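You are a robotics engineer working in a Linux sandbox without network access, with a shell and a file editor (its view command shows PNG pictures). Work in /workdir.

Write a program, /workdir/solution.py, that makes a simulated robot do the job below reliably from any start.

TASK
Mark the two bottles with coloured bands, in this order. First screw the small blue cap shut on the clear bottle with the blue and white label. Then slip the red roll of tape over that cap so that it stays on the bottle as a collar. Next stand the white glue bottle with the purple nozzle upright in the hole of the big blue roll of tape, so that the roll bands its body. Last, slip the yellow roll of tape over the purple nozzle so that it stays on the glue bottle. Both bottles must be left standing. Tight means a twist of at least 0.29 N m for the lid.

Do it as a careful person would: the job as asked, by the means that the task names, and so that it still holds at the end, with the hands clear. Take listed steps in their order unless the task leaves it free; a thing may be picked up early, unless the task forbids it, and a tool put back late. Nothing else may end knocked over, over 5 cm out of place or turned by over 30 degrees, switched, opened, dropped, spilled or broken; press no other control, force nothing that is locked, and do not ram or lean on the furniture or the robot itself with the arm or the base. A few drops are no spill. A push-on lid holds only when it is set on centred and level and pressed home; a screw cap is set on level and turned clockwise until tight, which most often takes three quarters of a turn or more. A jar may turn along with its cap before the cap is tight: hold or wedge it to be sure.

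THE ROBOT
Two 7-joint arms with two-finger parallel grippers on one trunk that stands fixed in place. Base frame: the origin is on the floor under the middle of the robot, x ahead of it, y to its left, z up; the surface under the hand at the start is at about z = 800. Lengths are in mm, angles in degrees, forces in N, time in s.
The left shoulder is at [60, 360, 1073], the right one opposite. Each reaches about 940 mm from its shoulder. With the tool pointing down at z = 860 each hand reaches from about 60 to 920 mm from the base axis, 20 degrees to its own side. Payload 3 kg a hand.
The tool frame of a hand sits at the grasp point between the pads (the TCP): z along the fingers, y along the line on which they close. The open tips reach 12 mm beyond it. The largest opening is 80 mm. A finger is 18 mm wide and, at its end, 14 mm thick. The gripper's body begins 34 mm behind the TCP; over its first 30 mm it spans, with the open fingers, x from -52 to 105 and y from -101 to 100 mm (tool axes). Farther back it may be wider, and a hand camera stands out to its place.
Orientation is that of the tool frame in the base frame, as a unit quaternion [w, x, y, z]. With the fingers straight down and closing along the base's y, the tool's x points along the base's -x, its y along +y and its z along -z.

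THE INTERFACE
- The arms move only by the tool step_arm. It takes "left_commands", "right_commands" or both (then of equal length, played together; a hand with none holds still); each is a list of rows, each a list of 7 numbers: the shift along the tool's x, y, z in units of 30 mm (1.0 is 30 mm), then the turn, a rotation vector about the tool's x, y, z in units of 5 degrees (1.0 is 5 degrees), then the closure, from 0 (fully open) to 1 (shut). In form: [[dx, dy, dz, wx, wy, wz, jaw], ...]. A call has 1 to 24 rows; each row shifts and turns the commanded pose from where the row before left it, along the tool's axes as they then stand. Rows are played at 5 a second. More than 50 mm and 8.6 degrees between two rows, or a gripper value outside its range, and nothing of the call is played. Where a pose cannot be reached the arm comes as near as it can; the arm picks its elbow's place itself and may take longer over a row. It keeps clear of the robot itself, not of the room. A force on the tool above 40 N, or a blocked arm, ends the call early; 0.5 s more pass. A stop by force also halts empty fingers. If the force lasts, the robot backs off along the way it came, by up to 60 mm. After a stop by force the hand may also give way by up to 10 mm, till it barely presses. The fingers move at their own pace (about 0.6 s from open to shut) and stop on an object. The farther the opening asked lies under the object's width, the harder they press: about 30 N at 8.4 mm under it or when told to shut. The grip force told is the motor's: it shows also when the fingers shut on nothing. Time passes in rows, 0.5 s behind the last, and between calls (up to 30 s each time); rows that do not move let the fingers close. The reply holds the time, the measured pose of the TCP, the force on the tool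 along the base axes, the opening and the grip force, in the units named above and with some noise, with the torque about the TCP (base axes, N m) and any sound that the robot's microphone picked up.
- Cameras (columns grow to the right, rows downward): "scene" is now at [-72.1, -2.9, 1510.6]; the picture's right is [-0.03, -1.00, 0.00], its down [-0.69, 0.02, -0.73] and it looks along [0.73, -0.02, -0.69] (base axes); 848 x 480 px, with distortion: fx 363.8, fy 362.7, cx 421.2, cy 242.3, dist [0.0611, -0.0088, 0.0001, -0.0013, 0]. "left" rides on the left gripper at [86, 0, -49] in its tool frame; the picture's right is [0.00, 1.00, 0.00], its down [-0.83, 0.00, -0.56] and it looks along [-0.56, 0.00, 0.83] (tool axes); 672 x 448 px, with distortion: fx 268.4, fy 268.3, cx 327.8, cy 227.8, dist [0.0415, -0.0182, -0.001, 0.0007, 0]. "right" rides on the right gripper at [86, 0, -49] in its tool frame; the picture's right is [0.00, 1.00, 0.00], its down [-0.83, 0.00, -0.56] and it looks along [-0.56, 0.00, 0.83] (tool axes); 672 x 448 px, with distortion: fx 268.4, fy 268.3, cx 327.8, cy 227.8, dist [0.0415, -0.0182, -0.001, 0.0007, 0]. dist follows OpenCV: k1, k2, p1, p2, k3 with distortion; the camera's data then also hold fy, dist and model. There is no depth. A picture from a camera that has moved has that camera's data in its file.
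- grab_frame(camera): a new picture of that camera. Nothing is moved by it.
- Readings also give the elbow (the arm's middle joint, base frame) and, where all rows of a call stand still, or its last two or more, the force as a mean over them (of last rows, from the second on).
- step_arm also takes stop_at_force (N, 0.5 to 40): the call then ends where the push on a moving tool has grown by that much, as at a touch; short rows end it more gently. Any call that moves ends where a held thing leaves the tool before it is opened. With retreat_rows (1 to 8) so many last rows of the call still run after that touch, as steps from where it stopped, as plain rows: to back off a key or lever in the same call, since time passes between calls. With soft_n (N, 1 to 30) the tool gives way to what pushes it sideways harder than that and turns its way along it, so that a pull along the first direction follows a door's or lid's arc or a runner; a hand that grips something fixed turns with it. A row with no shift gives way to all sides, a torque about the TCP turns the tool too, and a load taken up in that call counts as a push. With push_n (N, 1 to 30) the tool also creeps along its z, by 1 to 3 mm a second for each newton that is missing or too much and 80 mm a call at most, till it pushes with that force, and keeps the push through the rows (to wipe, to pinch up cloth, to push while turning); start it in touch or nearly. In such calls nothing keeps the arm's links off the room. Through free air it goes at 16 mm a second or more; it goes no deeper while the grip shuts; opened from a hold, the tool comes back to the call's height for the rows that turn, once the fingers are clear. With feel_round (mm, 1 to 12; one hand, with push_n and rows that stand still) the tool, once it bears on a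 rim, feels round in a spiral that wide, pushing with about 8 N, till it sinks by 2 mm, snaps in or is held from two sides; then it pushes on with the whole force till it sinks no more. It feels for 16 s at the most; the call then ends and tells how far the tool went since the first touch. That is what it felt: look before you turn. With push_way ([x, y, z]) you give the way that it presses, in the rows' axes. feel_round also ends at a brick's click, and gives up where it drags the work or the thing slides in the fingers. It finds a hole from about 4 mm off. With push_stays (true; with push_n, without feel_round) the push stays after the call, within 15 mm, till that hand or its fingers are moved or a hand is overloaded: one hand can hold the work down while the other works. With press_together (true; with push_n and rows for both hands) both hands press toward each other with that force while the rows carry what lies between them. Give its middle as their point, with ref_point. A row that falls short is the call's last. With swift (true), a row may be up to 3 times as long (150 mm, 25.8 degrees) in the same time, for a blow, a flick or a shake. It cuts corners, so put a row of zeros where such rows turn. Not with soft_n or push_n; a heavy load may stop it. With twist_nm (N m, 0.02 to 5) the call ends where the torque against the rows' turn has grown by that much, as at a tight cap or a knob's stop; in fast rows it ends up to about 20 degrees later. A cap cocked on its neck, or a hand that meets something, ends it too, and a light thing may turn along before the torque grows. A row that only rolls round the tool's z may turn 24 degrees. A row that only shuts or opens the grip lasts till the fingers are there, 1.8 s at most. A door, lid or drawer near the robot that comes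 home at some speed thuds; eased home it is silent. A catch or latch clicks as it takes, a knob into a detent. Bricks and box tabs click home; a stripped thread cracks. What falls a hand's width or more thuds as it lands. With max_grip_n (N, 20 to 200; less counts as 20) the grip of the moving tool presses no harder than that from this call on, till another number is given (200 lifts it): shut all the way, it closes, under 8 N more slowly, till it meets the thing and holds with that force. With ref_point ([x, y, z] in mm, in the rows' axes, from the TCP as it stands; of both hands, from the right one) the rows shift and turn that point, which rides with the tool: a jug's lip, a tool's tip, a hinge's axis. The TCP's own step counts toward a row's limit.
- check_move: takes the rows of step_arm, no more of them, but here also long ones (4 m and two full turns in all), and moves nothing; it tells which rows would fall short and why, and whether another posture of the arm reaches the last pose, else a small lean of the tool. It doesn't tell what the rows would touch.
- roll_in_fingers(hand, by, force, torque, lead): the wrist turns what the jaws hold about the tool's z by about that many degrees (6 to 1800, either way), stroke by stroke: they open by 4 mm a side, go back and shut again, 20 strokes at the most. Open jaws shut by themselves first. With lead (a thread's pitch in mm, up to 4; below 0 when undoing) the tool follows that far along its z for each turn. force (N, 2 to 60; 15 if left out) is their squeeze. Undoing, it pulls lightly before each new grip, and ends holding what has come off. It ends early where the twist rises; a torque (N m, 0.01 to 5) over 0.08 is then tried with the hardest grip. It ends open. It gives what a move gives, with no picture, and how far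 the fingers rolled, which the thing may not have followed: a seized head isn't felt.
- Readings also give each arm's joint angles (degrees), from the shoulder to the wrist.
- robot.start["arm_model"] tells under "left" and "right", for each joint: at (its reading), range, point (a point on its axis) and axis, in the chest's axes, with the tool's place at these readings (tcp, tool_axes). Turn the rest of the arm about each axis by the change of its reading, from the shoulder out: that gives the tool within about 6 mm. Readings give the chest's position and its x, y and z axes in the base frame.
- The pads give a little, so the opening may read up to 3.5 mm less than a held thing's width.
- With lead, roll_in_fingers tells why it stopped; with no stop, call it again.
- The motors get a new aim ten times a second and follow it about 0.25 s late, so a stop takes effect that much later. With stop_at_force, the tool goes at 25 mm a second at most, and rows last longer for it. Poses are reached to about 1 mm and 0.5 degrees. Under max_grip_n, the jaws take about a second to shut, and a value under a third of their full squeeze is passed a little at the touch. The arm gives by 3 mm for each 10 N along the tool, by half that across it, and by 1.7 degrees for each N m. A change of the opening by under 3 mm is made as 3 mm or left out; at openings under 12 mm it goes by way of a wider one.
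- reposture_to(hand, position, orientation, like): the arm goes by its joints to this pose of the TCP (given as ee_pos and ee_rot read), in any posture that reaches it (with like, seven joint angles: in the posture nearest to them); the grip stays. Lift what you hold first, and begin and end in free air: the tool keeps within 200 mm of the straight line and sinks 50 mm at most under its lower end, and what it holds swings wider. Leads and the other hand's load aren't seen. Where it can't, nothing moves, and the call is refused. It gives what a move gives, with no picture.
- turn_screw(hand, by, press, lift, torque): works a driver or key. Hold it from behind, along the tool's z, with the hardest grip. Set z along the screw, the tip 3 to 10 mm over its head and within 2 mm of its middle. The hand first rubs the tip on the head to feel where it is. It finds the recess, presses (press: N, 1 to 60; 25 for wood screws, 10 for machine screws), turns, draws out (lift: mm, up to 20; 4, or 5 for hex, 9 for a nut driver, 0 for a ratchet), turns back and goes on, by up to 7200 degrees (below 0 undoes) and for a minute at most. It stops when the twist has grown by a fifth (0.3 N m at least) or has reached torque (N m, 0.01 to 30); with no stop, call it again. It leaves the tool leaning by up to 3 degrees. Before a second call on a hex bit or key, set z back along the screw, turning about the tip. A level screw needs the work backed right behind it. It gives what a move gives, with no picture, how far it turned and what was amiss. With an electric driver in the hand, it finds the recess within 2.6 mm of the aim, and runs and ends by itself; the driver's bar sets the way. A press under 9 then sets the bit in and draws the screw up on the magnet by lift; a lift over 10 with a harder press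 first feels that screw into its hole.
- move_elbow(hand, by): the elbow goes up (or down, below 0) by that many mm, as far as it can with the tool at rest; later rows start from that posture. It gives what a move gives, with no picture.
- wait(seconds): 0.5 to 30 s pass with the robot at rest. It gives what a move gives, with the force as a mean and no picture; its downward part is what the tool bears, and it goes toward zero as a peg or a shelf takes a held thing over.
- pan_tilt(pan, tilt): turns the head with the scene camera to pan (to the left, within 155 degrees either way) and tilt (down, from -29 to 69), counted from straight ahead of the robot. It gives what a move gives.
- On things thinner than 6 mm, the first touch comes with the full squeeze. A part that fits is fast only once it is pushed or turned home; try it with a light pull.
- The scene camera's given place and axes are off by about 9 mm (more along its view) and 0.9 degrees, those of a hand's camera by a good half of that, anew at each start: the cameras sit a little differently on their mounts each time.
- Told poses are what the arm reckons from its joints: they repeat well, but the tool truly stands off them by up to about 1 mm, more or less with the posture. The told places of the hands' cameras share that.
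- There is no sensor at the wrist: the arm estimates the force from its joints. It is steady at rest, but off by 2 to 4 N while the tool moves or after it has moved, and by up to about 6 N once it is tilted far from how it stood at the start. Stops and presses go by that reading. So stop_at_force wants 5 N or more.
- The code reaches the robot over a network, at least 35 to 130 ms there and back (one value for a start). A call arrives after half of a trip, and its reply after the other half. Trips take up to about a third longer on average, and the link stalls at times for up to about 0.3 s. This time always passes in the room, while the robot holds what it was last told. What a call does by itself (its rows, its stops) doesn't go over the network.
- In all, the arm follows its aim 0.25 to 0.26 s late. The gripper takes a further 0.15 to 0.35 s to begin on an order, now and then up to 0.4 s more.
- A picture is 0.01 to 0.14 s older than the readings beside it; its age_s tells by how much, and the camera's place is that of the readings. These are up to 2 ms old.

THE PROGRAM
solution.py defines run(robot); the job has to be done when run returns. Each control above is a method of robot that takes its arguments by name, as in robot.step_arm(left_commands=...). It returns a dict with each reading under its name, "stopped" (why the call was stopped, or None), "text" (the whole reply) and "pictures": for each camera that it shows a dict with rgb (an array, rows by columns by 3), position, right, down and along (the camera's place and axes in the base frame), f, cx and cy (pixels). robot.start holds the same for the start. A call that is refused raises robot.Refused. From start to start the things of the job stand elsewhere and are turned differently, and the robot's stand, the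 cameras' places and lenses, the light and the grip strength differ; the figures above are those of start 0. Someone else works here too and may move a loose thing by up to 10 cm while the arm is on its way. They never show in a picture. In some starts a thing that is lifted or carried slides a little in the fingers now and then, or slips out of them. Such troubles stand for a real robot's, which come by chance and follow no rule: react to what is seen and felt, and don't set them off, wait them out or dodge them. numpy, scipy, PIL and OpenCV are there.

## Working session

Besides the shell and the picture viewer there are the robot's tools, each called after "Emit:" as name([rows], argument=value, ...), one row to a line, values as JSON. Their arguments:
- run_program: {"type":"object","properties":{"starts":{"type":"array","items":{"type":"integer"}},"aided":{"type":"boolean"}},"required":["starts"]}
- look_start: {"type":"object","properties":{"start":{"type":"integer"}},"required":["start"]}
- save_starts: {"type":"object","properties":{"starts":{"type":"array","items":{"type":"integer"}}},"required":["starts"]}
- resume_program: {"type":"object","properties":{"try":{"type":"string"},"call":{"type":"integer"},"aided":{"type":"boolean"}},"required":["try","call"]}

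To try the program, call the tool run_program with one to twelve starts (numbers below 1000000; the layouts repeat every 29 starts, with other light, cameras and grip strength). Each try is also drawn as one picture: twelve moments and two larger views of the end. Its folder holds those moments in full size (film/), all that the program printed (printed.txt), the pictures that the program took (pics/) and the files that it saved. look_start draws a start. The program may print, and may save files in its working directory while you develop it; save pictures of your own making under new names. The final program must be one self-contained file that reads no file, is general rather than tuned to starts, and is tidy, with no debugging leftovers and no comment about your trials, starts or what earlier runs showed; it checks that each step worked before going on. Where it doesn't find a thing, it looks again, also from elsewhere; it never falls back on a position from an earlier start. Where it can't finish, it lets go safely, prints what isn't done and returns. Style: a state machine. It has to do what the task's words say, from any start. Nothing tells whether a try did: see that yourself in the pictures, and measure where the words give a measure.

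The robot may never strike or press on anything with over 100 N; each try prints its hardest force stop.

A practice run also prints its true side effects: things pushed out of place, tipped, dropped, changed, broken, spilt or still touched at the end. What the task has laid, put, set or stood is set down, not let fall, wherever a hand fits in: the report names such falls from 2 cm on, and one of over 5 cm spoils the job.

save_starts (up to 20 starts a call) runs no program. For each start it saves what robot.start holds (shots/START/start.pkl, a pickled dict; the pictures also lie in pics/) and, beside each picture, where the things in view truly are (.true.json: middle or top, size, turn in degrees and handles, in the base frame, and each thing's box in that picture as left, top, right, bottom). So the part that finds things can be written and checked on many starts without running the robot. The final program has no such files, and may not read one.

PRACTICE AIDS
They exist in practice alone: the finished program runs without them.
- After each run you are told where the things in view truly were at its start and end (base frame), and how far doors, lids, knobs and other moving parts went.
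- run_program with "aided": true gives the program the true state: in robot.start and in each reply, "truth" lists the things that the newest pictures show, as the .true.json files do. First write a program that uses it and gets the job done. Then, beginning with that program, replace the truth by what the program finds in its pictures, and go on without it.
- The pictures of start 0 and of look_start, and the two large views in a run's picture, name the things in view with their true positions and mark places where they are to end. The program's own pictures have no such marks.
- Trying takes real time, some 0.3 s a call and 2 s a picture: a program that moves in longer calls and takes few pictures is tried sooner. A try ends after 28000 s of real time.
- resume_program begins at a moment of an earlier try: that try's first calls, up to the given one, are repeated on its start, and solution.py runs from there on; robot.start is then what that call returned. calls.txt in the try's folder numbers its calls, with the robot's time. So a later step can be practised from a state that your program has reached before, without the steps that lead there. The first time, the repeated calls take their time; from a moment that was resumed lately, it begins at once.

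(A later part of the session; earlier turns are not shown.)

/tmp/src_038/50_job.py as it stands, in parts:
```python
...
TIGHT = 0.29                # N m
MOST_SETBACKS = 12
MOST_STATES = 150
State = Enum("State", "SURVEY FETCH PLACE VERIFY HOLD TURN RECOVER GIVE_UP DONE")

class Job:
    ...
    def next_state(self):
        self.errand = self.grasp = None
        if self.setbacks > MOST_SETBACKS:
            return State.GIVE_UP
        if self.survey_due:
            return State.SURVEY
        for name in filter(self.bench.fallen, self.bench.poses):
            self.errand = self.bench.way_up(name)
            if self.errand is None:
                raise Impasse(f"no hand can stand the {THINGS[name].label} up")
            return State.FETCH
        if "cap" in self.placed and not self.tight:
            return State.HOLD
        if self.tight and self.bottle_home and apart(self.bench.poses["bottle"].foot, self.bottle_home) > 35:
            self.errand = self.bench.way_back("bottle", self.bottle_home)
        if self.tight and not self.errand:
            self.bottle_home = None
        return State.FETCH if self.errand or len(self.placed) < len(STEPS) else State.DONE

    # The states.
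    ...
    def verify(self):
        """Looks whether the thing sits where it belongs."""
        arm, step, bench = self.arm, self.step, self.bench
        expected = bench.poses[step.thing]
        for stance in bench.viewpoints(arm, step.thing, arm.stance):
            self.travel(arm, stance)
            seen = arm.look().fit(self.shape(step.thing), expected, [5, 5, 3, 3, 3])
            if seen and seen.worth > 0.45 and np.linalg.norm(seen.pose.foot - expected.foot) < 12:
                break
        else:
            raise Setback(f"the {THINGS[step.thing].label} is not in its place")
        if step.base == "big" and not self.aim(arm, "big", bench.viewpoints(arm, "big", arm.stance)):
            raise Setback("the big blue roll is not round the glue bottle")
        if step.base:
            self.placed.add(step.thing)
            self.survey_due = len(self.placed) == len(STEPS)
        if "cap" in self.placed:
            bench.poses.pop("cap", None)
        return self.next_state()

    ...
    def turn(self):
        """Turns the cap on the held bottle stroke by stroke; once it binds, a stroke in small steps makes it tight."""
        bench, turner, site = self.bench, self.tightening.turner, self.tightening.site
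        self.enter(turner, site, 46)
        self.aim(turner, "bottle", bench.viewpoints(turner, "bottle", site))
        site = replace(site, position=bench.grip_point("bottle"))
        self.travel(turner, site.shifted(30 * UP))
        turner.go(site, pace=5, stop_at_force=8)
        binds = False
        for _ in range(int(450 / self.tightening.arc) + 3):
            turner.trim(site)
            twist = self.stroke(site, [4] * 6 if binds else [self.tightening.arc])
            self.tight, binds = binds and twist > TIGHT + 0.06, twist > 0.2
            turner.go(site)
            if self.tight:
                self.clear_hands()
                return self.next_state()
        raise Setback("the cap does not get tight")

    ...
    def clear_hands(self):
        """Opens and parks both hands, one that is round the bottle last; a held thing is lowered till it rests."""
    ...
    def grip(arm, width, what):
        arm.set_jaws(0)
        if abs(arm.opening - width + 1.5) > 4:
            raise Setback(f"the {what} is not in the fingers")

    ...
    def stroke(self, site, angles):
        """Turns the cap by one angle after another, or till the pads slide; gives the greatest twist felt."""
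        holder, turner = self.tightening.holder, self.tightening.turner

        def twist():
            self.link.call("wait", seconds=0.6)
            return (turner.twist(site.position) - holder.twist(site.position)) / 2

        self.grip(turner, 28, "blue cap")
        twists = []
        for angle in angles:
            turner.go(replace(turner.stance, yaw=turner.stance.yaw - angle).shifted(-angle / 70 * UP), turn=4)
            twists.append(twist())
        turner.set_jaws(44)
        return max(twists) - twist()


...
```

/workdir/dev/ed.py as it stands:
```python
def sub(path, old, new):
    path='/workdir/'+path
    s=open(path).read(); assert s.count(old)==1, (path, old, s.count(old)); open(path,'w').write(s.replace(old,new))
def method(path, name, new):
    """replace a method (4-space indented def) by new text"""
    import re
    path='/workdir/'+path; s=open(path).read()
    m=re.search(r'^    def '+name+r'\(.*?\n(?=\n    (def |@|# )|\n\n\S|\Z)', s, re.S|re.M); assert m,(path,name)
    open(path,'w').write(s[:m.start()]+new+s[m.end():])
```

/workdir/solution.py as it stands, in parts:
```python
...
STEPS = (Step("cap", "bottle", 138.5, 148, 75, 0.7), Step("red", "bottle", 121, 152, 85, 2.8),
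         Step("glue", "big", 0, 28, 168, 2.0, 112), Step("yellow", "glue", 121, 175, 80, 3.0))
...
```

Emit:
run_program(starts=[58,59,60,61,62,63,64,65,66,67,68,69], aided=true)

```text
start 58: the program ran to its end; ended at 816 s after 490 calls; force stops 0; side effects: none; picture: runs/038_start58/film.png
truly, at the start (base frame, mm): alcohol bottle middle [766.0, 113.0, 874.0], turned 115.0 degrees; insulating tape middle [885.0, 394.0, 809.0], turned 172.0 degrees; glue bottle middle [755.0, -86.0, 887.0], turned 85.0 degrees; masking tape middle [885.0, 49.0, 812.0], turned 76.0 degrees; insulating tape middle [869.0, -379.0, 809.0], turned 125.0 degrees
truly, at the end (base frame, mm): alcohol bottle middle [767.0, 113.0, 874.0], turned 111.0 degrees; insulating tape middle [767.0, 113.0, 931.0], turned 150.0 degrees; glue bottle middle [887.0, 48.0, 887.0], turned 160.0 degrees; masking tape middle [885.0, 49.0, 812.0], turned 76.0 degrees; insulating tape middle [887.0, 48.0, 930.0], turned 144.0 degrees; lid middle [767.0, 113.0, 943.0], turned 13.0 degrees; blue battery plug middle [985.0, -28.0, 804.0], turned 0.0 degrees; red lead of the blue battery middle [996.0, 25.0, 804.0]; black lead of the blue battery middle [1006.0, 25.0, 803.0]; flight battery middle [985.0, 100.0, 814.0], turned -90.0 degrees; right tricopter motor middle [1060.0, -229.0, 822.0], turned to -0.0 degrees (shut 0.0, open 360.0)
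truly, parts that move: arming switch slides from 0 (shut) to 10 (open) mm: 0 at the start, 0 to 0 on the way, 0 at the end; beeper switch slides from 0 (shut) to 10 (open) mm: 0 at the start, 0 to 0 on the way, 0 at the end; throttle stick turns from -26 (shut) to 26 (open) degrees: -26 at the start, -26 to -26 on the way, -26 at the end; pitch stick turns from -26 (shut) to 26 (open) degrees: 0 at the start, 0 to 0 on the way, 0 at the end; radio power switch slides from 0 (shut) to 10 (open) mm: 0 at the start, 0 to 0 on the way, 0 at the end; tail tricopter motor turns from 0 (shut) to 360 (open) degrees: -0 at the start, -0 to -0 on the way, -0 at the end; right tricopter motor turns from 0 (shut) to 360 (open) degrees: -0 at the start, -0 to -0 on the way, -0 at the end; flight camera turns from 0 (shut) to 50 (open) degrees: 17 at the start, 17 to 17 on the way, 17 at the end
PLACE: the left hand did not arrive: stopped in row 4 (left hand): the held thing left the tool; the commanded pose is now the measured one
PLACE: the left hand did not arrive: stopped in row 5 (left hand): the held thing left the tool; the commanded pose is now the measured one
PLACE: the left hand did not arrive: stopped in row 9 (left hand): the held thing left the tool; the commanded pose is now the measured one
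PLACE: the right hand did not arrive: stopped in row 4 (right hand): the held thing left the tool; the commanded pose is now the measured one
END 4 816.2 490 {'glue', 'red', 'cap', 'yellow'} True

start 59: the program ran to its end; ended at 450 s after 277 calls; force stops 0; side effects: none; picture: runs/038_start59/film.png
truly, at the start (base frame, mm): alcohol bottle middle [622.0, 14.0, 874.0], turned 82.0 degrees; insulating tape middle [728.0, 436.0, 809.0], turned 150.0 degrees; glue bottle middle [602.0, -208.0, 887.0], turned 78.0 degrees; masking tape middle [755.0, 53.0, 812.0], turned -173.0 degrees; insulating tape middle [646.0, -550.0, 809.0], turned -177.0 degrees; lid middle [670.0, 150.0, 808.0], turned -90.0 degrees; arming switch middle [879.0, 270.0, 840.0], slid to 0.0 (shut 0.0, open 10.0); pitch stick middle [923.0, 267.0, 851.0], turned to 0.0 degrees (shut -26.0, open 26.0); beeper switch middle [879.0, 360.0, 840.0], slid to 0.0 (shut 0.0, open 10.0); throttle stick middle [914.0, 353.0, 849.0], turned to -26.0 degrees (shut -26.0, open 26.0); flight battery middle [885.0, 50.0, 814.0], turned -90.0 degrees; radio power switch middle [927.0, 315.0, 840.0], slid to 0.0 (shut 0.0, open 10.0); radio transmitter middle [919.0, 310.0, 818.0], turned -90.0 degrees
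truly, at the end (base frame, mm): alcohol bottle middle [623.0, 14.0, 874.0], turned 72.0 degrees; insulating tape middle [623.0, 14.0, 931.0], turned 120.0 degrees; glue bottle middle [756.0, 53.0, 887.0], turned 92.0 degrees; masking tape middle [755.0, 53.0, 812.0], turned -173.0 degrees; insulating tape middle [756.0, 53.0, 930.0], turned -45.0 degrees; lid middle [623.0, 14.0, 943.0], turned 5.0 degrees; blue battery plug middle [885.0, -79.0, 804.0], turned 0.0 degrees; red lead of the blue battery middle [896.0, -26.0, 804.0]; black lead of the blue battery middle [906.0, -25.0, 803.0]; flight battery middle [885.0, 50.0, 814.0], turned -90.0 degrees; right tricopter motor middle [960.0, -279.0, 822.0], turned to -0.0 degrees (shut 0.0, open 360.0); thin bamboo skewer middle [999.0, -155.0, 809.0], turned 131.0 degrees; front left propeller middle [1059.0, -43.0, 835.0], turned -90.0 degrees; front left motor middle [1059.0, -43.0, 827.0], turned to -0.0 degrees (shut 0.0, open 360.0); white cable tie middle [1040.0, -228.0, 802.0], turned 130.0 degrees; tricopter frame middle [1049.0, -405.0, 835.0], turned 180.0 degrees
truly, parts that move: arming switch slides from 0 (shut) to 10 (open) mm: 0 at the start, 0 to 0 on the way, 0 at the end; pitch stick turns from -26 (shut) to 26 (open) degrees: 0 at the start, 0 to 0 on the way, 0 at the end; beeper switch slides from 0 (shut) to 10 (open) mm: 0 at the start, 0 to 0 on the way, 0 at the end; throttle stick turns from -26 (shut) to 26 (open) degrees: -26 at the start, -26 to -26 on the way, -26 at the end; radio power switch slides from 0 (shut) to 10 (open) mm: 0 at the start, 0 to 0 on the way, 0 at the end; tail tricopter motor turns from 0 (shut) to 360 (open) degrees: -0 at the start, -0 to -0 on the way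, -0 at the end; right tricopter motor turns from 0 (shut) to 360 (open) degrees: -0 at the start, -0 to -0 on the way, -0 at the end; left tricopter motor turns from 0 (shut) to 360 (open) degrees: -0 at the start, -0 to -0 on the way, -0 at the end
PLACE: the right hand did not arrive: stopped in row 5 (right hand): the held thing left the tool; the commanded pose is now the measured one
END 1 449.7 277 {'red', 'cap', 'glue', 'yellow'} True

start 60: the program ran to its end; ended at 448 s after 267 calls; force stops 0; side effects: none; picture: runs/038_start60/film.png
truly, at the start (base frame, mm): alcohol bottle middle [791.0, 36.0, 874.0], turned 118.0 degrees; insulating tape middle [714.0, 469.0, 809.0], turned -175.0 degrees; glue bottle middle [668.0, -214.0, 887.0], turned -134.0 degrees; masking tape middle [838.0, -241.0, 812.0], turned -124.0 degrees; insulating tape middle [666.0, -334.0, 809.0], turned 115.0 degrees; lid middle [720.0, 150.0, 808.0], turned -90.0 degrees
truly, at the end (base frame, mm): alcohol bottle middle [790.0, 37.0, 874.0], turned 115.0 degrees; insulating tape middle [790.0, 37.0, 931.0], turned -175.0 degrees; glue bottle middle [838.0, -240.0, 887.0], turned -134.0 degrees; masking tape middle [838.0, -241.0, 812.0], turned -124.0 degrees; insulating tape middle [838.0, -241.0, 930.0], turned 114.0 degrees; lid middle [790.0, 37.0, 944.0], turned 15.0 degrees; blue battery plug middle [935.0, -78.0, 804.0], turned 0.0 degrees; red lead of the blue battery middle [946.0, -25.0, 804.0]; black lead of the blue battery middle [956.0, -25.0, 803.0]; flight battery middle [935.0, 50.0, 814.0], turned -90.0 degrees; right tricopter motor middle [1010.0, -279.0, 822.0], turned to -0.0 degrees (shut 0.0, open 360.0); thin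 bamboo skewer middle [1049.0, -154.0, 809.0], turned 131.0 degrees
truly, parts that move: beeper switch slides from 0 (shut) to 10 (open) mm: 0 at the start, 0 to 0 on the way, 0 at the end; arming switch slides from 0 (shut) to 10 (open) mm: 0 at the start, 0 to 0 on the way, 0 at the end; throttle stick turns from -26 (shut) to 26 (open) degrees: -26 at the start, -26 to -26 on the way, -26 at the end; pitch stick turns from -26 (shut) to 26 (open) degrees: 0 at the start, 0 to 0 on the way, 0 at the end; radio power switch slides from 0 (shut) to 10 (open) mm: 0 at the start, 0 to 0 on the way, 0 at the end; tail tricopter motor turns from 0 (shut) to 360 (open) degrees: -0 at the start, -0 to -0 on the way, -0 at the end; right tricopter motor turns from 0 (shut) to 360 (open) degrees: -0 at the start, -0 to -0 on the way, -0 at the end; left tricopter motor turns from 0 (shut) to 360 (open) degrees: -0 at the start, -0 to -0 on the way, -0 at the end
END 0 448.0 267 {'red', 'yellow', 'glue', 'cap'} True

start 61: the program ran to its end; ended at 446 s after 268 calls; force stops 0; side effects: none; picture: runs/038_start61/film.png
truly, at the start (base frame, mm): alcohol bottle middle [799.0, 101.0, 874.0], turned -144.0 degrees; insulating tape middle [771.0, 198.0, 809.0], turned -161.0 degrees; glue bottle middle [688.0, -45.0, 887.0], turned 20.0 degrees; masking tape middle [829.0, -186.0, 812.0], turned -5.0 degrees; insulating tape middle [712.0, -440.0, 809.0], turned 69.0 degrees; lid middle [670.0, 150.0, 808.0], turned -90.0 degrees
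truly, at the end (base frame, mm): alcohol bottle middle [799.0, 102.0, 874.0], turned -152.0 degrees; insulating tape middle [799.0, 101.0, 930.0], turned -157.0 degrees; glue bottle middle [831.0, -186.0, 887.0], turned 4.0 degrees; masking tape middle [829.0, -186.0, 812.0], turned -5.0 degrees; insulating tape middle [831.0, -186.0, 930.0], turned 84.0 degrees; lid middle [799.0, 102.0, 943.0], turned -9.0 degrees; blue battery plug middle [885.0, -79.0, 804.0], turned 0.0 degrees; red lead of the blue battery middle [896.0, -26.0, 804.0]; black lead of the blue battery middle [906.0, -25.0, 803.0]; flight battery middle [885.0, 50.0, 814.0], turned -90.0 degrees; thin bamboo skewer middle [999.0, -155.0, 809.0], turned 131.0 degrees; front left propeller middle [1059.0, -43.0, 835.0], turned -90.0 degrees; front left motor middle [1059.0, -43.0, 827.0], turned to -0.0 degrees (shut 0.0, open 360.0); white cable tie middle [1040.0, -228.0, 802.0], turned 130.0 degrees; tricopter frame middle [1049.0, -405.0, 835.0], turned 180.0 degrees
truly, parts that move: beeper switch slides from 0 (shut) to 10 (open) mm: 0 at the start, 0 to 0 on the way, 0 at the end; arming switch slides from 0 (shut) to 10 (open) mm: 0 at the start, 0 to 0 on the way, 0 at the end; throttle stick turns from -26 (shut) to 26 (open) degrees: -26 at the start, -26 to -26 on the way, -26 at the end; pitch stick turns from -26 (shut) to 26 (open) degrees: 0 at the start, 0 to 0 on the way, 0 at the end; radio power switch slides from 0 (shut) to 10 (open) mm: 0 at the start, 0 to 0 on the way, 0 at the end; tail tricopter motor turns from 0 (shut) to 360 (open) degrees: -0 at the start, -0 to -0 on the way, -0 at the end; right tricopter motor turns from 0 (shut) to 360 (open) degrees: -0 at the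 start, -0 to -0 on the way, -0 at the end; left tricopter motor turns from 0 (shut) to 360 (open) degrees: -0 at the start, -0 to -0 on the way, -0 at the end
END 0 445.6 268 {'red', 'glue', 'yellow', 'cap'} True

start 62: the program ran to its end; ended at 874 s after 512 calls; force stops 0; side effects: none; picture: runs/038_start62/film.png
truly, at the start (base frame, mm): alcohol bottle middle [709.0, -22.0, 874.0], turned 22.0 degrees; insulating tape middle [675.0, 423.0, 809.0], turned 11.0 degrees; glue bottle middle [667.0, -293.0, 887.0], turned 119.0 degrees; masking tape middle [838.0, -58.0, 812.0], turned 58.0 degrees; insulating tape middle [833.0, -273.0, 809.0], turned 104.0 degrees; lid middle [720.0, 200.0, 808.0], turned -90.0 degrees; arming switch middle [929.0, 320.0, 840.0], slid to 0.0 (shut 0.0, open 10.0)
truly, at the end (base frame, mm): alcohol bottle middle [711.0, -23.0, 874.0], turned 17.0 degrees; insulating tape middle [711.0, -23.0, 931.0], turned -64.0 degrees; glue bottle middle [837.0, -57.0, 887.0], turned -133.0 degrees; masking tape middle [838.0, -58.0, 812.0], turned 58.0 degrees; insulating tape middle [837.0, -57.0, 930.0], turned 98.0 degrees; lid middle [711.0, -23.0, 943.0], turned -64.0 degrees; blue battery plug middle [935.0, -29.0, 804.0], turned 0.0 degrees; red lead of the blue battery middle [946.0, 24.0, 804.0]; black lead of the blue battery middle [956.0, 25.0, 803.0]; right tricopter motor middle [1010.0, -229.0, 822.0], turned to -0.0 degrees (shut 0.0, open 360.0); flight battery middle [935.0, 100.0, 814.0], turned -90.0 degrees; thin bamboo skewer middle [1049.0, -105.0, 809.0], turned 131.0 degrees
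truly, parts that move: arming switch slides from 0 (shut) to 10 (open) mm: 0 at the start, 0 to 0 on the way, 0 at the end; beeper switch slides from 0 (shut) to 10 (open) mm: 0 at the start, 0 to 0 on the way, 0 at the end; pitch stick turns from -26 (shut) to 26 (open) degrees: 0 at the start, 0 to 0 on the way, 0 at the end; throttle stick turns from -26 (shut) to 26 (open) degrees: -26 at the start, -26 to -26 on the way, -26 at the end; radio power switch slides from 0 (shut) to 10 (open) mm: 0 at the start, 0 to 0 on the way, 0 at the end; tail tricopter motor turns from 0 (shut) to 360 (open) degrees: -0 at the start, -0 to -0 on the way, -0 at the end; right tricopter motor turns from 0 (shut) to 360 (open) degrees: -0 at the start, -0 to -0 on the way, -0 at the end; flight camera turns from 0 (shut) to 50 (open) degrees: 17 at the start, 17 to 17 on the way, 17 at the end
PLACE: the left hand did not arrive: stopped in row 6 (left hand): the held thing left the tool; the commanded pose is now the measured one
PLACE: the left hand did not arrive: stopped in row 4 (left hand): the held thing left the tool; the commanded pose is now the measured one
PLACE: the right hand did not arrive: stopped in row 4 (right hand): the held thing left the tool; the commanded pose is now the measured one
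PLACE: the right hand did not arrive: stopped in row 5 (right hand): the held thing left the tool; the commanded pose is now the measured one
PLACE: the right hand did not arrive: stopped in row 4 (right hand): the held thing left the tool; the commanded pose is now the measured one
PLACE: the right hand did not arrive: stopped in row 4 (right hand): the held thing left the tool; the commanded pose is now the measured one
END 6 873.9 512 {'red', 'glue', 'cap', 'yellow'} True

start 63: the program ran to its end; ended at 364 s after 224 calls; force stops 0; side effects: none; picture: runs/038_start63/film.png
truly, at the start (base frame, mm): alcohol bottle middle [634.0, 96.0, 874.0], turned -16.0 degrees; insulating tape middle [651.0, 407.0, 809.0], turned -145.0 degrees; glue bottle middle [641.0, -233.0, 887.0], turned 98.0 degrees; masking tape middle [755.0, -58.0, 812.0], turned -73.0 degrees; insulating tape middle [749.0, -399.0, 809.0], turned 85.0 degrees; lid middle [670.0, 200.0, 808.0], turned -90.0 degrees
truly, at the end (base frame, mm): alcohol bottle middle [636.0, 96.0, 874.0], turned -29.0 degrees; insulating tape middle [636.0, 96.0, 931.0], turned -159.0 degrees; glue bottle middle [756.0, -58.0, 887.0], turned 98.0 degrees; masking tape middle [755.0, -58.0, 812.0], turned -73.0 degrees; insulating tape middle [756.0, -58.0, 930.0], turned 100.0 degrees; lid middle [636.0, 96.0, 943.0], turned -88.0 degrees; blue battery plug middle [885.0, -28.0, 804.0], turned 0.0 degrees; red lead of the blue battery middle [896.0, 25.0, 804.0]; black lead of the blue battery middle [906.0, 25.0, 803.0]; right tricopter motor middle [960.0, -229.0, 822.0], turned to -0.0 degrees (shut 0.0, open 360.0); flight battery middle [885.0, 100.0, 814.0], turned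 -90.0 degrees; thin bamboo skewer middle [999.0, -104.0, 809.0], turned 131.0 degrees; tricopter frame middle [1049.0, -354.0, 835.0], turned -180.0 degrees; white cable tie middle [1040.0, -177.0, 802.0], turned 130.0 degrees; front left propeller middle [1059.0, 7.0, 835.0], turned -90.0 degrees; front left motor middle [1059.0, 7.0, 827.0], turned to -0.0 degrees (shut 0.0, open 360.0)
truly, parts that move: arming switch slides from 0 (shut) to 10 (open) mm: 0 at the start, 0 to 0 on the way, 0 at the end; beeper switch slides from 0 (shut) to 10 (open) mm: 0 at the start, 0 to 0 on the way, 0 at the end; pitch stick turns from -26 (shut) to 26 (open) degrees: 0 at the start, 0 to 0 on the way, 0 at the end; throttle stick turns from -26 (shut) to 26 (open) degrees: -26 at the start, -26 to -26 on the way, -26 at the end; radio power switch slides from 0 (shut) to 10 (open) mm: 0 at the start, 0 to 0 on the way, 0 at the end; flight camera turns from 0 (shut) to 50 (open) degrees: 17 at the start, 17 to 17 on the way, 17 at the end; tail tricopter motor turns from 0 (shut) to 360 (open) degrees: -0 at the start, -0 to -0 on the way, -0 at the end; right tricopter motor turns from 0 (shut) to 360 (open) degrees: -0 at the start, -0 to -0 on the way, -0 at the end
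END 0 363.6 224 {'yellow', 'glue', 'red', 'cap'} True

start 64: the program ran to its end; ended at 483 s after 278 calls; force stops 0; side effects: none; picture: runs/038_start64/film.png
truly, at the start (base frame, mm): alcohol bottle middle [655.0, 141.0, 874.0], turned 108.0 degrees; insulating tape middle [728.0, 332.0, 809.0], turned -109.0 degrees; glue bottle middle [701.0, -186.0, 887.0], turned -128.0 degrees; masking tape middle [770.0, -27.0, 812.0], turned -147.0 degrees; insulating tape middle [670.0, -301.0, 809.0], turned -148.0 degrees; lid middle [670.0, 250.0, 808.0], turned -90.0 degrees
truly, at the end (base frame, mm): alcohol bottle middle [659.0, 140.0, 874.0], turned 96.0 degrees; insulating tape middle [659.0, 139.0, 930.0], turned -119.0 degrees; glue bottle middle [772.0, -27.0, 887.0], turned -128.0 degrees; masking tape middle [770.0, -27.0, 812.0], turned -147.0 degrees; insulating tape middle [772.0, -27.0, 930.0], turned -133.0 degrees; lid middle [659.0, 140.0, 943.0], turned 18.0 degrees; blue battery plug middle [885.0, 22.0, 804.0], turned 0.0 degrees; right tricopter motor middle [960.0, -179.0, 822.0], turned to -0.0 degrees (shut 0.0, open 360.0); red lead of the blue battery middle [896.0, 75.0, 804.0]; black lead of the blue battery middle [906.0, 75.0, 803.0]; thin bamboo skewer middle [999.0, -54.0, 809.0], turned 131.0 degrees; tricopter frame middle [1049.0, -304.0, 835.0], turned -180.0 degrees; printed servo horn middle [997.0, -256.0, 803.0], turned 180.0 degrees; flight battery middle [885.0, 150.0, 814.0], turned -90.0 degrees; tail tricopter motor middle [927.0, -433.0, 866.0], turned to -0.0 degrees (shut 0.0, open 360.0); white cable tie middle [1040.0, -127.0, 802.0], turned 130.0 degrees
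truly, parts that move: arming switch slides from 0 (shut) to 10 (open) mm: 0 at the start, 0 to 0 on the way, 0 at the end; beeper switch slides from 0 (shut) to 10 (open) mm: 0 at the start, 0 to 0 on the way, 0 at the end; pitch stick turns from -26 (shut) to 26 (open) degrees: 0 at the start, 0 to 0 on the way, 0 at the end; throttle stick turns from -26 (shut) to 26 (open) degrees: -26 at the start, -26 to -26 on the way, -26 at the end; radio power switch slides from 0 (shut) to 10 (open) mm: 0 at the start, 0 to 0 on the way, 0 at the end; front left motor turns from 0 (shut) to 360 (open) degrees: -0 at the start, -0 to -0 on the way, -0 at the end; flight camera turns from 0 (shut) to 50 (open) degrees: 17 at the start, 17 to 17 on the way, 17 at the end; tail tricopter motor turns from 0 (shut) to 360 (open) degrees: -0 at the start, -0 to -0 on the way, -0 at the end
PLACE: the left hand did not arrive: stopped in row 6 (left hand): the held thing left the tool; the commanded pose is now the measured one
END 1 483.1 278 {'yellow', 'red', 'glue', 'cap'} True

start 65: the program ran to its end; ended at 531 s after 319 calls; force stops 0; side effects: none; picture: runs/038_start65/film.png
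truly, at the start (base frame, mm): alcohol bottle middle [681.0, 52.0, 874.0], turned 77.0 degrees; insulating tape middle [738.0, 504.0, 809.0], turned 32.0 degrees; glue bottle middle [630.0, -227.0, 887.0], turned 76.0 degrees; masking tape middle [634.0, -76.0, 812.0], turned 122.0 degrees; insulating tape middle [780.0, -282.0, 809.0], turned 66.0 degrees; lid middle [670.0, 200.0, 808.0], turned -90.0 degrees
truly, at the end (base frame, mm): alcohol bottle middle [681.0, 52.0, 874.0], turned 75.0 degrees; insulating tape middle [681.0, 52.0, 930.0], turned 9.0 degrees; glue bottle middle [634.0, -78.0, 887.0], turned 76.0 degrees; masking tape middle [634.0, -76.0, 812.0], turned 122.0 degrees; insulating tape middle [635.0, -78.0, 930.0], turned 25.0 degrees; lid middle [681.0, 52.0, 943.0], turned -3.0 degrees; blue battery plug middle [885.0, -28.0, 804.0], turned 0.0 degrees; red lead of the blue battery middle [896.0, 25.0, 804.0]; black lead of the blue battery middle [906.0, 25.0, 803.0]; right tricopter motor middle [960.0, -229.0, 822.0], turned to -0.0 degrees (shut 0.0, open 360.0); flight battery middle [885.0, 100.0, 814.0], turned -90.0 degrees; thin bamboo skewer middle [999.0, -104.0, 809.0], turned 131.0 degrees; tricopter frame middle [1049.0, -354.0, 835.0], turned -180.0 degrees; printed servo horn middle [997.0, -306.0, 803.0], turned 180.0 degrees; white cable tie middle [1040.0, -177.0, 802.0], turned 130.0 degrees; front left propeller middle [1059.0, 7.0, 835.0], turned -90.0 degrees
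truly, parts that move: arming switch slides from 0 (shut) to 10 (open) mm: 0 at the start, 0 to 0 on the way, 0 at the end; beeper switch slides from 0 (shut) to 10 (open) mm: 0 at the start, 0 to 0 on the way, 0 at the end; pitch stick turns from -26 (shut) to 26 (open) degrees: 0 at the start, 0 to 0 on the way, 0 at the end; throttle stick turns from -26 (shut) to 26 (open) degrees: -26 at the start, -26 to -26 on the way, -26 at the end; radio power switch slides from 0 (shut) to 10 (open) mm: 0 at the start, 0 to 0 on the way, 0 at the end; flight camera turns from 0 (shut) to 50 (open) degrees: 17 at the start, 17 to 17 on the way, 17 at the end; tail tricopter motor turns from 0 (shut) to 360 (open) degrees: -0 at the start, -0 to -0 on the way, -0 at the end; right tricopter motor turns from 0 (shut) to 360 (open) degrees: -0 at the start, -0 to -0 on the way, -0 at the end
PLACE: the left hand did not arrive: stopped in row 6 (left hand): the held thing left the tool; the commanded pose is now the measured one
PLACE: the right hand did not arrive: stopped in row 5 (right hand): the held thing left the tool; the commanded pose is now the measured one
END 2 530.5 319 {'cap', 'glue', 'yellow', 'red'} True

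start 66: the program ran to its end; ended at 382 s after 232 calls; force stops 0; side effects: none; picture: runs/038_start66/film.png
truly, at the start (base frame, mm): alcohol bottle middle [735.0, 137.0, 874.0], turned -163.0 degrees; insulating tape middle [799.0, 437.0, 809.0], turned -26.0 degrees; glue bottle middle [854.0, -201.0, 887.0], turned -42.0 degrees; masking tape middle [861.0, 24.0, 812.0], turned 56.0 degrees; insulating tape middle [900.0, -478.0, 809.0], turned 144.0 degrees; lid middle [770.0, 200.0, 808.0], turned -90.0 degrees
truly, at the end (base frame, mm): alcohol bottle middle [736.0, 136.0, 874.0], turned -165.0 degrees; insulating tape middle [736.0, 136.0, 930.0], turned -43.0 degrees; glue bottle middle [861.0, 27.0, 887.0], turned -42.0 degrees; masking tape middle [861.0, 24.0, 812.0], turned 56.0 degrees; insulating tape middle [861.0, 27.0, 930.0], turned -155.0 degrees; lid middle [736.0, 136.0, 944.0], turned 1.0 degrees; blue battery plug middle [985.0, -28.0, 804.0], turned 0.0 degrees; red lead of the blue battery middle [996.0, 25.0, 804.0]; black lead of the blue battery middle [1006.0, 25.0, 803.0]; flight battery middle [985.0, 100.0, 814.0], turned -90.0 degrees; right tricopter motor middle [1060.0, -229.0, 822.0], turned to -0.0 degrees (shut 0.0, open 360.0)
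truly, parts that move: arming switch slides from 0 (shut) to 10 (open) mm: 0 at the start, 0 to 0 on the way, 0 at the end; beeper switch slides from 0 (shut) to 10 (open) mm: 0 at the start, 0 to 0 on the way, 0 at the end; throttle stick turns from -26 (shut) to 26 (open) degrees: -26 at the start, -26 to -26 on the way, -26 at the end; pitch stick turns from -26 (shut) to 26 (open) degrees: 0 at the start, 0 to 0 on the way, 0 at the end; radio power switch slides from 0 (shut) to 10 (open) mm: 0 at the start, 0 to 0 on the way, 0 at the end; tail tricopter motor turns from 0 (shut) to 360 (open) degrees: -0 at the start, -0 to -0 on the way, -0 at the end; right tricopter motor turns from 0 (shut) to 360 (open) degrees: -0 at the start, -0 to -0 on the way, -0 at the end; flight camera turns from 0 (shut) to 50 (open) degrees: 17 at the start, 17 to 17 on the way, 17 at the end
END 0 382.4 232 {'cap', 'glue', 'red', 'yellow'} True

start 67: the program ran to its end; ended at 687 s after 416 calls; force stops 0; side effects: none; picture: runs/038_start67/film.png
truly, at the start (base frame, mm): alcohol bottle middle [788.0, 103.0, 874.0], turned -80.0 degrees; insulating tape middle [840.0, 216.0, 809.0], turned -59.0 degrees; glue bottle middle [685.0, -249.0, 887.0], turned 20.0 degrees; masking tape middle [790.0, -34.0, 812.0], turned 36.0 degrees; insulating tape middle [773.0, -493.0, 809.0], turned 171.0 degrees; lid middle [720.0, 200.0, 808.0], turned -90.0 degrees
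truly, at the end (base frame, mm): alcohol bottle middle [789.0, 101.0, 874.0], turned -106.0 degrees; insulating tape middle [789.0, 101.0, 930.0], turned -44.0 degrees; glue bottle middle [790.0, -33.0, 887.0], turned 124.0 degrees; masking tape middle [790.0, -34.0, 812.0], turned 36.0 degrees; insulating tape middle [790.0, -33.0, 930.0], turned -157.0 degrees; lid middle [789.0, 101.0, 943.0], turned -30.0 degrees; blue battery plug middle [935.0, -29.0, 804.0], turned 0.0 degrees; red lead of the blue battery middle [946.0, 24.0, 804.0]; black lead of the blue battery middle [956.0, 25.0, 803.0]; right tricopter motor middle [1010.0, -229.0, 822.0], turned to -0.0 degrees (shut 0.0, open 360.0); flight battery middle [935.0, 100.0, 814.0], turned -90.0 degrees; thin bamboo skewer middle [1049.0, -105.0, 809.0], turned 131.0 degrees
truly, parts that move: arming switch slides from 0 (shut) to 10 (open) mm: 0 at the start, 0 to 0 on the way, 0 at the end; beeper switch slides from 0 (shut) to 10 (open) mm: 0 at the start, 0 to 0 on the way, 0 at the end; throttle stick turns from -26 (shut) to 26 (open) degrees: -26 at the start, -26 to -26 on the way, -26 at the end; pitch stick turns from -26 (shut) to 26 (open) degrees: 0 at the start, 0 to 0 on the way, 0 at the end; radio power switch slides from 0 (shut) to 10 (open) mm: 0 at the start, 0 to 0 on the way, 0 at the end; tail tricopter motor turns from 0 (shut) to 360 (open) degrees: -0 at the start, -0 to -0 on the way, -0 at the end; right tricopter motor turns from 0 (shut) to 360 (open) degrees: -0 at the start, -0 to -0 on the way, -0 at the end; left tricopter motor turns from 0 (shut) to 360 (open) degrees: -0 at the start, -0 to -0 on the way, -0 at the end
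PLACE: the left hand did not arrive: stopped in row 7 (left hand): the held thing left the tool; the commanded pose is now the measured one
PLACE: the right hand did not arrive: stopped in row 10 (right hand): the held thing left the tool; the commanded pose is now the measured one
PLACE: the right hand did not arrive: stopped in row 13 (right hand): the held thing left the tool; the commanded pose is now the measured one
END 3 687.0 416 {'cap', 'yellow', 'red', 'glue'} True

start 68: the program ran to its end; ended at 395 s after 227 calls; force stops 0; side effects: none; picture: runs/038_start68/film.png
truly, at the start (base frame, mm): alcohol bottle middle [707.0, 78.0, 874.0], turned 118.0 degrees; insulating tape middle [675.0, 289.0, 809.0], turned 30.0 degrees; glue bottle middle [721.0, -248.0, 887.0], turned 91.0 degrees; masking tape middle [654.0, -62.0, 812.0], turned 68.0 degrees; insulating tape middle [610.0, -483.0, 809.0], turned -115.0 degrees; lid middle [670.0, 200.0, 808.0], turned -90.0 degrees; arming switch middle [879.0, 320.0, 840.0], slid to 0.0 (shut 0.0, open 10.0)
truly, at the end (base frame, mm): alcohol bottle middle [709.0, 78.0, 874.0], turned 108.0 degrees; insulating tape middle [709.0, 78.0, 930.0], turned 15.0 degrees; glue bottle middle [656.0, -64.0, 887.0], turned 91.0 degrees; masking tape middle [654.0, -62.0, 812.0], turned 68.0 degrees; insulating tape middle [655.0, -64.0, 930.0], turned -113.0 degrees; lid middle [709.0, 78.0, 943.0], turned -114.0 degrees; blue battery plug middle [885.0, -28.0, 804.0], turned 0.0 degrees; red lead of the blue battery middle [896.0, 25.0, 804.0]; black lead of the blue battery middle [906.0, 25.0, 803.0]; right tricopter motor middle [960.0, -229.0, 822.0], turned to -0.0 degrees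 (shut 0.0, open 360.0); flight battery middle [885.0, 100.0, 814.0], turned -90.0 degrees; thin bamboo skewer middle [999.0, -104.0, 809.0], turned 131.0 degrees; tricopter frame middle [1049.0, -354.0, 835.0], turned -180.0 degrees; printed servo horn middle [997.0, -306.0, 803.0], turned 180.0 degrees; white cable tie middle [1040.0, -177.0, 802.0], turned 130.0 degrees; front left propeller middle [1059.0, 7.0, 835.0], turned -90.0 degrees
truly, parts that move: arming switch slides from 0 (shut) to 10 (open) mm: 0 at the start, 0 to 0 on the way, 0 at the end; beeper switch slides from 0 (shut) to 10 (open) mm: 0 at the start, 0 to 0 on the way, 0 at the end; pitch stick turns from -26 (shut) to 26 (open) degrees: 0 at the start, 0 to 0 on the way, 0 at the end; throttle stick turns from -26 (shut) to 26 (open) degrees: -26 at the start, -26 to -26 on the way, -26 at the end; radio power switch slides from 0 (shut) to 10 (open) mm: 0 at the start, 0 to 0 on the way, 0 at the end; flight camera turns from 0 (shut) to 50 (open) degrees: 17 at the start, 17 to 17 on the way, 17 at the end; tail tricopter motor turns from 0 (shut) to 360 (open) degrees: -0 at the start, -0 to -0 on the way, -0 at the end; right tricopter motor turns from 0 (shut) to 360 (open) degrees: -0 at the start, -0 to -0 on the way, -0 at the end
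END 0 394.8 227 {'glue', 'yellow', 'cap', 'red'} True

start 69: the program ran to its end; ended at 395 s after 240 calls; force stops 0; side effects: none; picture: runs/038_start69/film.png
truly, at the start (base frame, mm): alcohol bottle middle [752.0, 47.0, 874.0], turned -1.0 degrees; insulating tape middle [666.0, 348.0, 809.0], turned -74.0 degrees; glue bottle middle [683.0, -257.0, 887.0], turned 102.0 degrees; masking tape middle [833.0, -244.0, 812.0], turned -44.0 degrees; insulating tape middle [675.0, -449.0, 809.0], turned -63.0 degrees; lid middle [720.0, 150.0, 808.0], turned -90.0 degrees
truly, at the end (base frame, mm): alcohol bottle middle [751.0, 47.0, 874.0], turned -8.0 degrees; insulating tape middle [751.0, 47.0, 930.0], turned -165.0 degrees; glue bottle middle [835.0, -242.0, 887.0], turned 104.0 degrees; masking tape middle [833.0, -244.0, 812.0], turned -44.0 degrees; insulating tape middle [833.0, -242.0, 930.0], turned -48.0 degrees; lid middle [751.0, 47.0, 943.0], turned -7.0 degrees; blue battery plug middle [935.0, -78.0, 804.0], turned 0.0 degrees; red lead of the blue battery middle [946.0, -25.0, 804.0]; black lead of the blue battery middle [956.0, -25.0, 803.0]; flight battery middle [935.0, 50.0, 814.0], turned -90.0 degrees; right tricopter motor middle [1010.0, -279.0, 822.0], turned to -0.0 degrees (shut 0.0, open 360.0); thin bamboo skewer middle [1049.0, -154.0, 809.0], turned 131.0 degrees
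truly, parts that move: beeper switch slides from 0 (shut) to 10 (open) mm: 0 at the start, 0 to 0 on the way, 0 at the end; arming switch slides from 0 (shut) to 10 (open) mm: 0 at the start, 0 to 0 on the way, 0 at the end; throttle stick turns from -26 (shut) to 26 (open) degrees: -26 at the start, -26 to -26 on the way, -26 at the end; pitch stick turns from -26 (shut) to 26 (open) degrees: 0 at the start, 0 to 0 on the way, 0 at the end; radio power switch slides from 0 (shut) to 10 (open) mm: 0 at the start, 0 to 0 on the way, 0 at the end; tail tricopter motor turns from 0 (shut) to 360 (open) degrees: -0 at the start, -0 to -0 on the way, -0 at the end; right tricopter motor turns from 0 (shut) to 360 (open) degrees: -0 at the start, -0 to -0 on the way, -0 at the end; left tricopter motor turns from 0 (shut) to 360 (open) degrees: -0 at the start, -0 to -0 on the way, -0 at the end
END 0 394.6 240 {'red', 'glue', 'yellow', 'cap'} True
```

```bash
cd /workdir && python3 dev/sum.py 038 | cut -c1-220
```

```text
== 038_start58
   #57 OFF [ 0.   0.5 -5.5] [-0.3  0.2 -0.2] [18.6 41.8  0.8 67.9 -0.1 70.7 79.4]
   PLACE: the left h  row 4 (left h): the held |  #155 HELD bottle true-believed [ -7.5 -22.4 -24.3] tilt 0 w 0.0  #155 stop at [745.7, 44.6, 973.4] 
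   PLACE: the left h  row 5 (left h): the held |  #204 HELD bottle true-believed [ -8.8 -30.1 -23.8] tilt 0 w 0.0  #204 stop at [748.9, 50.2, 972.4] 
    #253 HELD bottle true-believed [ -8.3 -30.2 -24.2] tilt 0 w 0.0
   PLACE: the left h  row 9 (left h): the held |  #253 HELD bottle true-believed [ -8.3 -30.2 -24.2] tilt 0 w 0.0  #253 stop at [764.5, 108.9, 972.6] 
    #327 held red seen-guess [2.5 0.1 0.4] tilt 0.5 grip 37.6 w 59.5 #327 SLID, lean now 29.6
   PLACE: the right h  row 4 (right h): the he |  #381 HELD yellow true-believed [ 9.8 -27.7 -23.6] tilt 0 w 50.8  #381 stop at [858.8, -347.9, 838.7] 
   c3:0.1 b2:0.5 b2:0.1 r2:0.5 g2:0.3 y2:0.5 y3:-0.2 twist -0.0@25 -0.0@325 0.53@270 0.67@262 ['43.1'] END 4 816.2 490 {'glue
== 038_start59
   #54 OFF [-1.5  0.3 -3.7] [ 0.  -0.4 -0.4] [ 22.5  23.2  10.5  98.5  -4.7  58.4 -25.1]
   PLACE: the right h  row 5 (right h): the he |  #185 HELD yellow true-believed [ 2.3 2.2 -88.2] tilt 0 w 32.2  #185 stop at [645.7, -550.6, 903.8] 
   c2:-0.0 r2:0.1 g2:0.0 y3:-0.2 twist -0.0@63 0.01@3 0.39@305 0.60@293 ['42.0'] END 1 449.7 277 {'red'
== 038_start60
   #56 OFF [-0.   0.4 -4.9] [ 0.  -0.2 -0.1] [20.4 43.8  4.9 69.1 -2.2 52.3 -5.4]
   c2:0.1 b2:0.2 b2:-0.2 r2:0.3 g3:0.0 y3:-0.4 twist 0.03@43 0.00@343 0.10@284 0.38@260 0.53@260 ['30.3'] END 0 448.0 267 {'red'
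== 038_start61
   #54 OFF [-0.8 -0.  -5.1] [ 0.  -0.4 -0.4] [ 11.7  40.3   9.1  75.3   1.3  51.1 -27.4]
   c2:0.3 b2:-0.3 b2:0.2 r2:0.2 g2:0.2 y3:0.0 twist -0.0@295 -0.0@235 0.01@175 0.27@146 0.47@144 ['22.5'] END 0 445.6 268 {'red'
== 038_start62
   PLACE: the left h  row 6 (left h): the held |  #47 HELD cap true-believed [ -4.5 4.3 -116.1] tilt 0 w 0.0  #47 stop at [720.5, 199.6, 931.9] 
   PLACE: the left h  row 4 (left h): the held |  #96 HELD cap true-believed [ 22.1 -18.2 -77.1] tilt 0 w 0.0  #96 stop at [716.6, 204.0, 892.9] 
   #154 OFF [-1.6 -0.7 -4.9] [ 0.1 -0.1  0.2] [ 18.7  44.1  18.7  66.2 -13.2  71.7 -68.7]
   #228 OFF [ 2.9 -0.5 -2.6] [ 0.4  0.2 -0.3] [ 20.9  48.6  21.8  55.6 -16.1  78.7 -65.7]
   PLACE: the right h  row 4 (right h): the he |  #252 HELD glue true-believed [ 1.2 -0.3 -26.9] tilt 0 w 12.0  #252 stop at [665.9, -292.2, 988.3] 
   PLACE: the right h  row 5 (right h): the he |  #300 HELD glue true-believed [-10.9 -4.4 -47.1] tilt 0 w 0.0  #300 stop at [676.3, -284.9, 993.8] 
    #346 HELD glue true-believed [ 1.4 -0.7 -2.9] tilt 0 w 28.9
    #349 held glue seen-guess [-0.7 -0.4 -2.3] tilt 0.5 grip 33.3 w 28.9 #349 SLID, lean now -30.4
   PLACE: the right h  row 4 (right h): the he |  #375 HELD yellow true-believed [ 4.2 -6.3 -77.2] tilt 0 w 9.0  #375 stop at [832.9, -271.2, 893.0] 
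   PLACE: the right h  row 4 (right h): the he |  #421 HELD yellow true-believed [ 1.8 -0.8 -83. ] tilt 0 w 0.0  #421 stop at [835.7, -275.3, 898.5] 
   c2:0.2 r2:0.1 g2:0.2 y3:-0.2 twist 0.01@46 0.10@346 0.50@288 0.54@279 ['33.0'] END 6 873.9 512 {'red'
== 038_start63
   c2:0.1 r2:-0.0 g2:0.2 y3:-0.2 twist 0.05@74 -0.0@14 0.27@315 0.55@301 ['29.8'] END 0 363.6 224 {'yell
== 038_start64
    #47 HELD cap true-believed [-1.5 1.3 -3.8] tilt 0 w 26.5
    #48 held cap seen-guess [ 0.1 -0.1 -3.6] tilt 0.1 grip 44.3 w 26.5 #48 SLID, lean now 15.0
   PLACE: the left h  row 6 (left h): the held |  #130 HELD red true-believed [ -5.1 -16.2 -109.9] tilt 0 w 30.9  #130 stop at [729.3, 332.5, 925.3] 
   c2:-0.0 r2:30.5 r2:0.2 g2:-0.3 y3:-0.3 twist -0.0@54 -0.0@354 0.26@296 0.57@282 ['43.8'] END 1 483.1 278 {'yell
== 038_start65
   #54 OFF [-1.   0.2 -4.1] [0.4 0.  0. ] [ 16.8  29.7  11.7  88.5  -6.2  62.6 -30.1]
   PLACE: the left h  row 6 (left h): the held |  #124 HELD red true-believed [ -0.2 0.7 -110.3] tilt 0 w 0.0  #124 stop at [738.1, 504.0, 925.5] 
   PLACE: the right h  row 5 (right h): the he |  #227 HELD yellow true-believed [ 0.4 1.5 -88. ] tilt 0 w 51.1  #227 stop at [779.2, -281.6, 903.7] 
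   c2:0.0 r2:0.6 g2:-1.2 y3:0.0 twist 0.05@45 0.12@346 0.51@289 0.53@282 ['25.5'] END 2 530.5 319 {'cap'
== 038_start66
   #54 OFF [ 0.1  0.6 -3.6] [-0.1  0.2  0.1] [-4.2 38.3 16.6 81.2 37.1 71.4 69. ]
   c2:0.1 r2:-0.4 g2:0.0 y3:-0.5 twist 0.00@353 -0.0@293 0.04@233 0.44@175 0.56@166 ['27.9'] END 0 382.4 232 {'cap'
== 038_start67
   #56 OFF [-0.4  0.6 -4.6] [-0.   0.1  0.2] [ 10.7  37.9  10.1  79.1   0.6  50.  -27.5]
    #73 HELD bottle true-believed [ 22.4 18.6 -23.6] tilt 0 w 0.0
   PLACE: the left h  row 7 (left h): the held |  #73 HELD bottle true-believed [ 22.4 18.6 -23.6] tilt 0 w 0.0  #73 stop at [751.3, 68.7, 972.2] 
   PLACE: the right h  row 10 (right h): the h |  #249 HELD glue true-believed [-28.6 -18.8 -46.6] tilt 0 w 0.0  #249 stop at [744.5, -207.8, 993.5] 
   PLACE: the right h  row 13 (right h): the h |  #324 HELD yellow true-believed [ 3.6 -30.2 -214.8] tilt 0 w 9.3  #324 stop at [777.5, -447.7, 1030.3] 
   c2:1.8 b2:0.3 b2:0.0 r2:-0.5 g2:0.4 y3:1.7 twist 0.02@228 0.06@168 -0.0@108 0.23@76 0.49@76 ['32.6'] END 3 687.0 416 {'cap'
== 038_start68
   #56 OFF [-0.1  0.4 -4.4] [-0.1  0.1  0. ] [  9.2  33.3  18.4  84.  -11.2  64.6 -15.6]
   c2:-0.1 r2:-0.4 g2:-0.1 y3:-0.2 twist 0.03@266 0.08@206 0.44@148 0.93@137 ['40.2'] END 0 394.8 227 {'glue
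== 038_start69
   #54 OFF [ 1.3  0.3 -4.5] [0.1 0.3 0. ] [ 16.6  35.7   8.8  82.6   0.4  48.5 -22.1]
   #179 find yellow off 65.5 worth 1.00 err [-1.1 -0.2]
   #181 find yellow off 65.5 worth 0.99 err [-0.8  0. ]
   c2:-0.1 r2:-0.0 g2:0.6 y3:0.5 twist 0.00@126 0.06@65 0.43@11 0.49@2 ['24.7'] END 0 394.6 240 {'red'
```

```bash
cd /workdir && python3 - <<'E'
import sys; sys.path.insert(0,'dev')
from ed import sub
J='src/50_job.py'
sub(J,"""MOST_SETBACKS = 12
MOST_STATES = 150
""","""MOST_SETBACKS = 12          # in one step of the job
MOST_STATES = 250
""")
sub(J,"""        return State.FETCH if self.errand or len(self.placed) < len(STEPS) else State.DONE
""","""        if self.errand or len(self.placed) < len(STEPS):
            return State.FETCH
        self.clear_hands()
        return State.DONE
""")
sub(J,"""            self.survey_due = len(self.placed) == len(STEPS)
""","""            self.setbacks, self.survey_due = 0, len(self.placed) == len(STEPS)
""")
sub(J,"""            if self.tight:
                self.clear_hands()
""","""            if self.tight:
                self.setbacks = 0
                self.clear_hands()
""")
sub(J,'''"""Turns the cap by one angle after another, or till the pads slide; gives the greatest twist felt."""''','''"""Turns the cap by one angle after another, or till it is amply tight; gives the greatest twist felt."""''')
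sub(J,"""        self.grip(turner, 28, "blue cap")
        twists = []
""","""        slack, twists = twist(), []
        self.grip(turner, 28, "blue cap")
""")
sub(J,"""            twists.append(twist())
""","""            twists.append(twist())
            if twists[-1] - slack > 2 * TIGHT:
                break
""")
E
./mk.sh final; awk 'length>120{print FILENAME": "FNR": "length": "$0}' src/*.py; python3 -m pyflakes solution.py 2>&1 | head; grep -n -B3 -A3 "#228 OFF" runs/038_start62/log.txt | cut -c1-150; grep stroke runs/038_start68/log.txt
```

```text
src/15_calib.py: 81: 122:     groups = (settle(close, name, group[-1].pose, [(2, 4), (0.5, 1), (0.1, 0.1)]) for group, close in trials[:8] if group)
src/20_arm.py: 248: 121:         return replace(goal, position=at_height(shoulder + out * heading(bearing(shoulder, goal.position)), TABLE + 330))
src/40_plan.py: 69: 121:         unlike = [np.hypot(s.yaw - like.yaw, s.lean - like.lean) + apart(s.position, arm.position) / 15 for s in stances]
src/40_plan.py: 116: 122:             yaws, leans = np.interp(shares, (0.15, 0.8), (site.yaw, end.yaw)), site.lean + shares * (end.lean - site.lean)
python3.13: No module named pyflakes
67-    #226 held red seen-guess [ 0.  -0.3 -0. ] tilt 0.1 grip 33.6 w 60.2
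68-#226 t=394 PLACE
69-      #227 HELD red true-believed [-0.6  0.5 -0.4] tilt 0 w 60.2
70:      #228 OFF [ 2.9 -0.5 -2.6] [ 0.4  0.2 -0.3] [ 20.9  48.6  21.8  55.6 -16.1  78.7 -65.7]
71-    #229 held red seen-guess [ 0.3  0.3 -0.3] tilt 0.2 grip 32.6 w 60.2
72-    #229 find bottle off 3.4 worth 0.62 err [ 0.3 -0.6]
73-    #231 held red seen-guess [-0.2  0.5  0.3] tilt 0.5 grip 32.6 w 60.2
    #78 stroke 60 twist 0.035 rel 266.0 bottle 109.0 grip 40.3
    #86 stroke 60 twist 0.081 rel 206.0 bottle 109.0 grip 39.8
    #94 stroke 60 twist 0.447 rel 148.0 bottle 109.0 grip 40.4
    #112 stroke 24 twist 0.939 rel 137.0 bottle 109.0 grip 40.2
```

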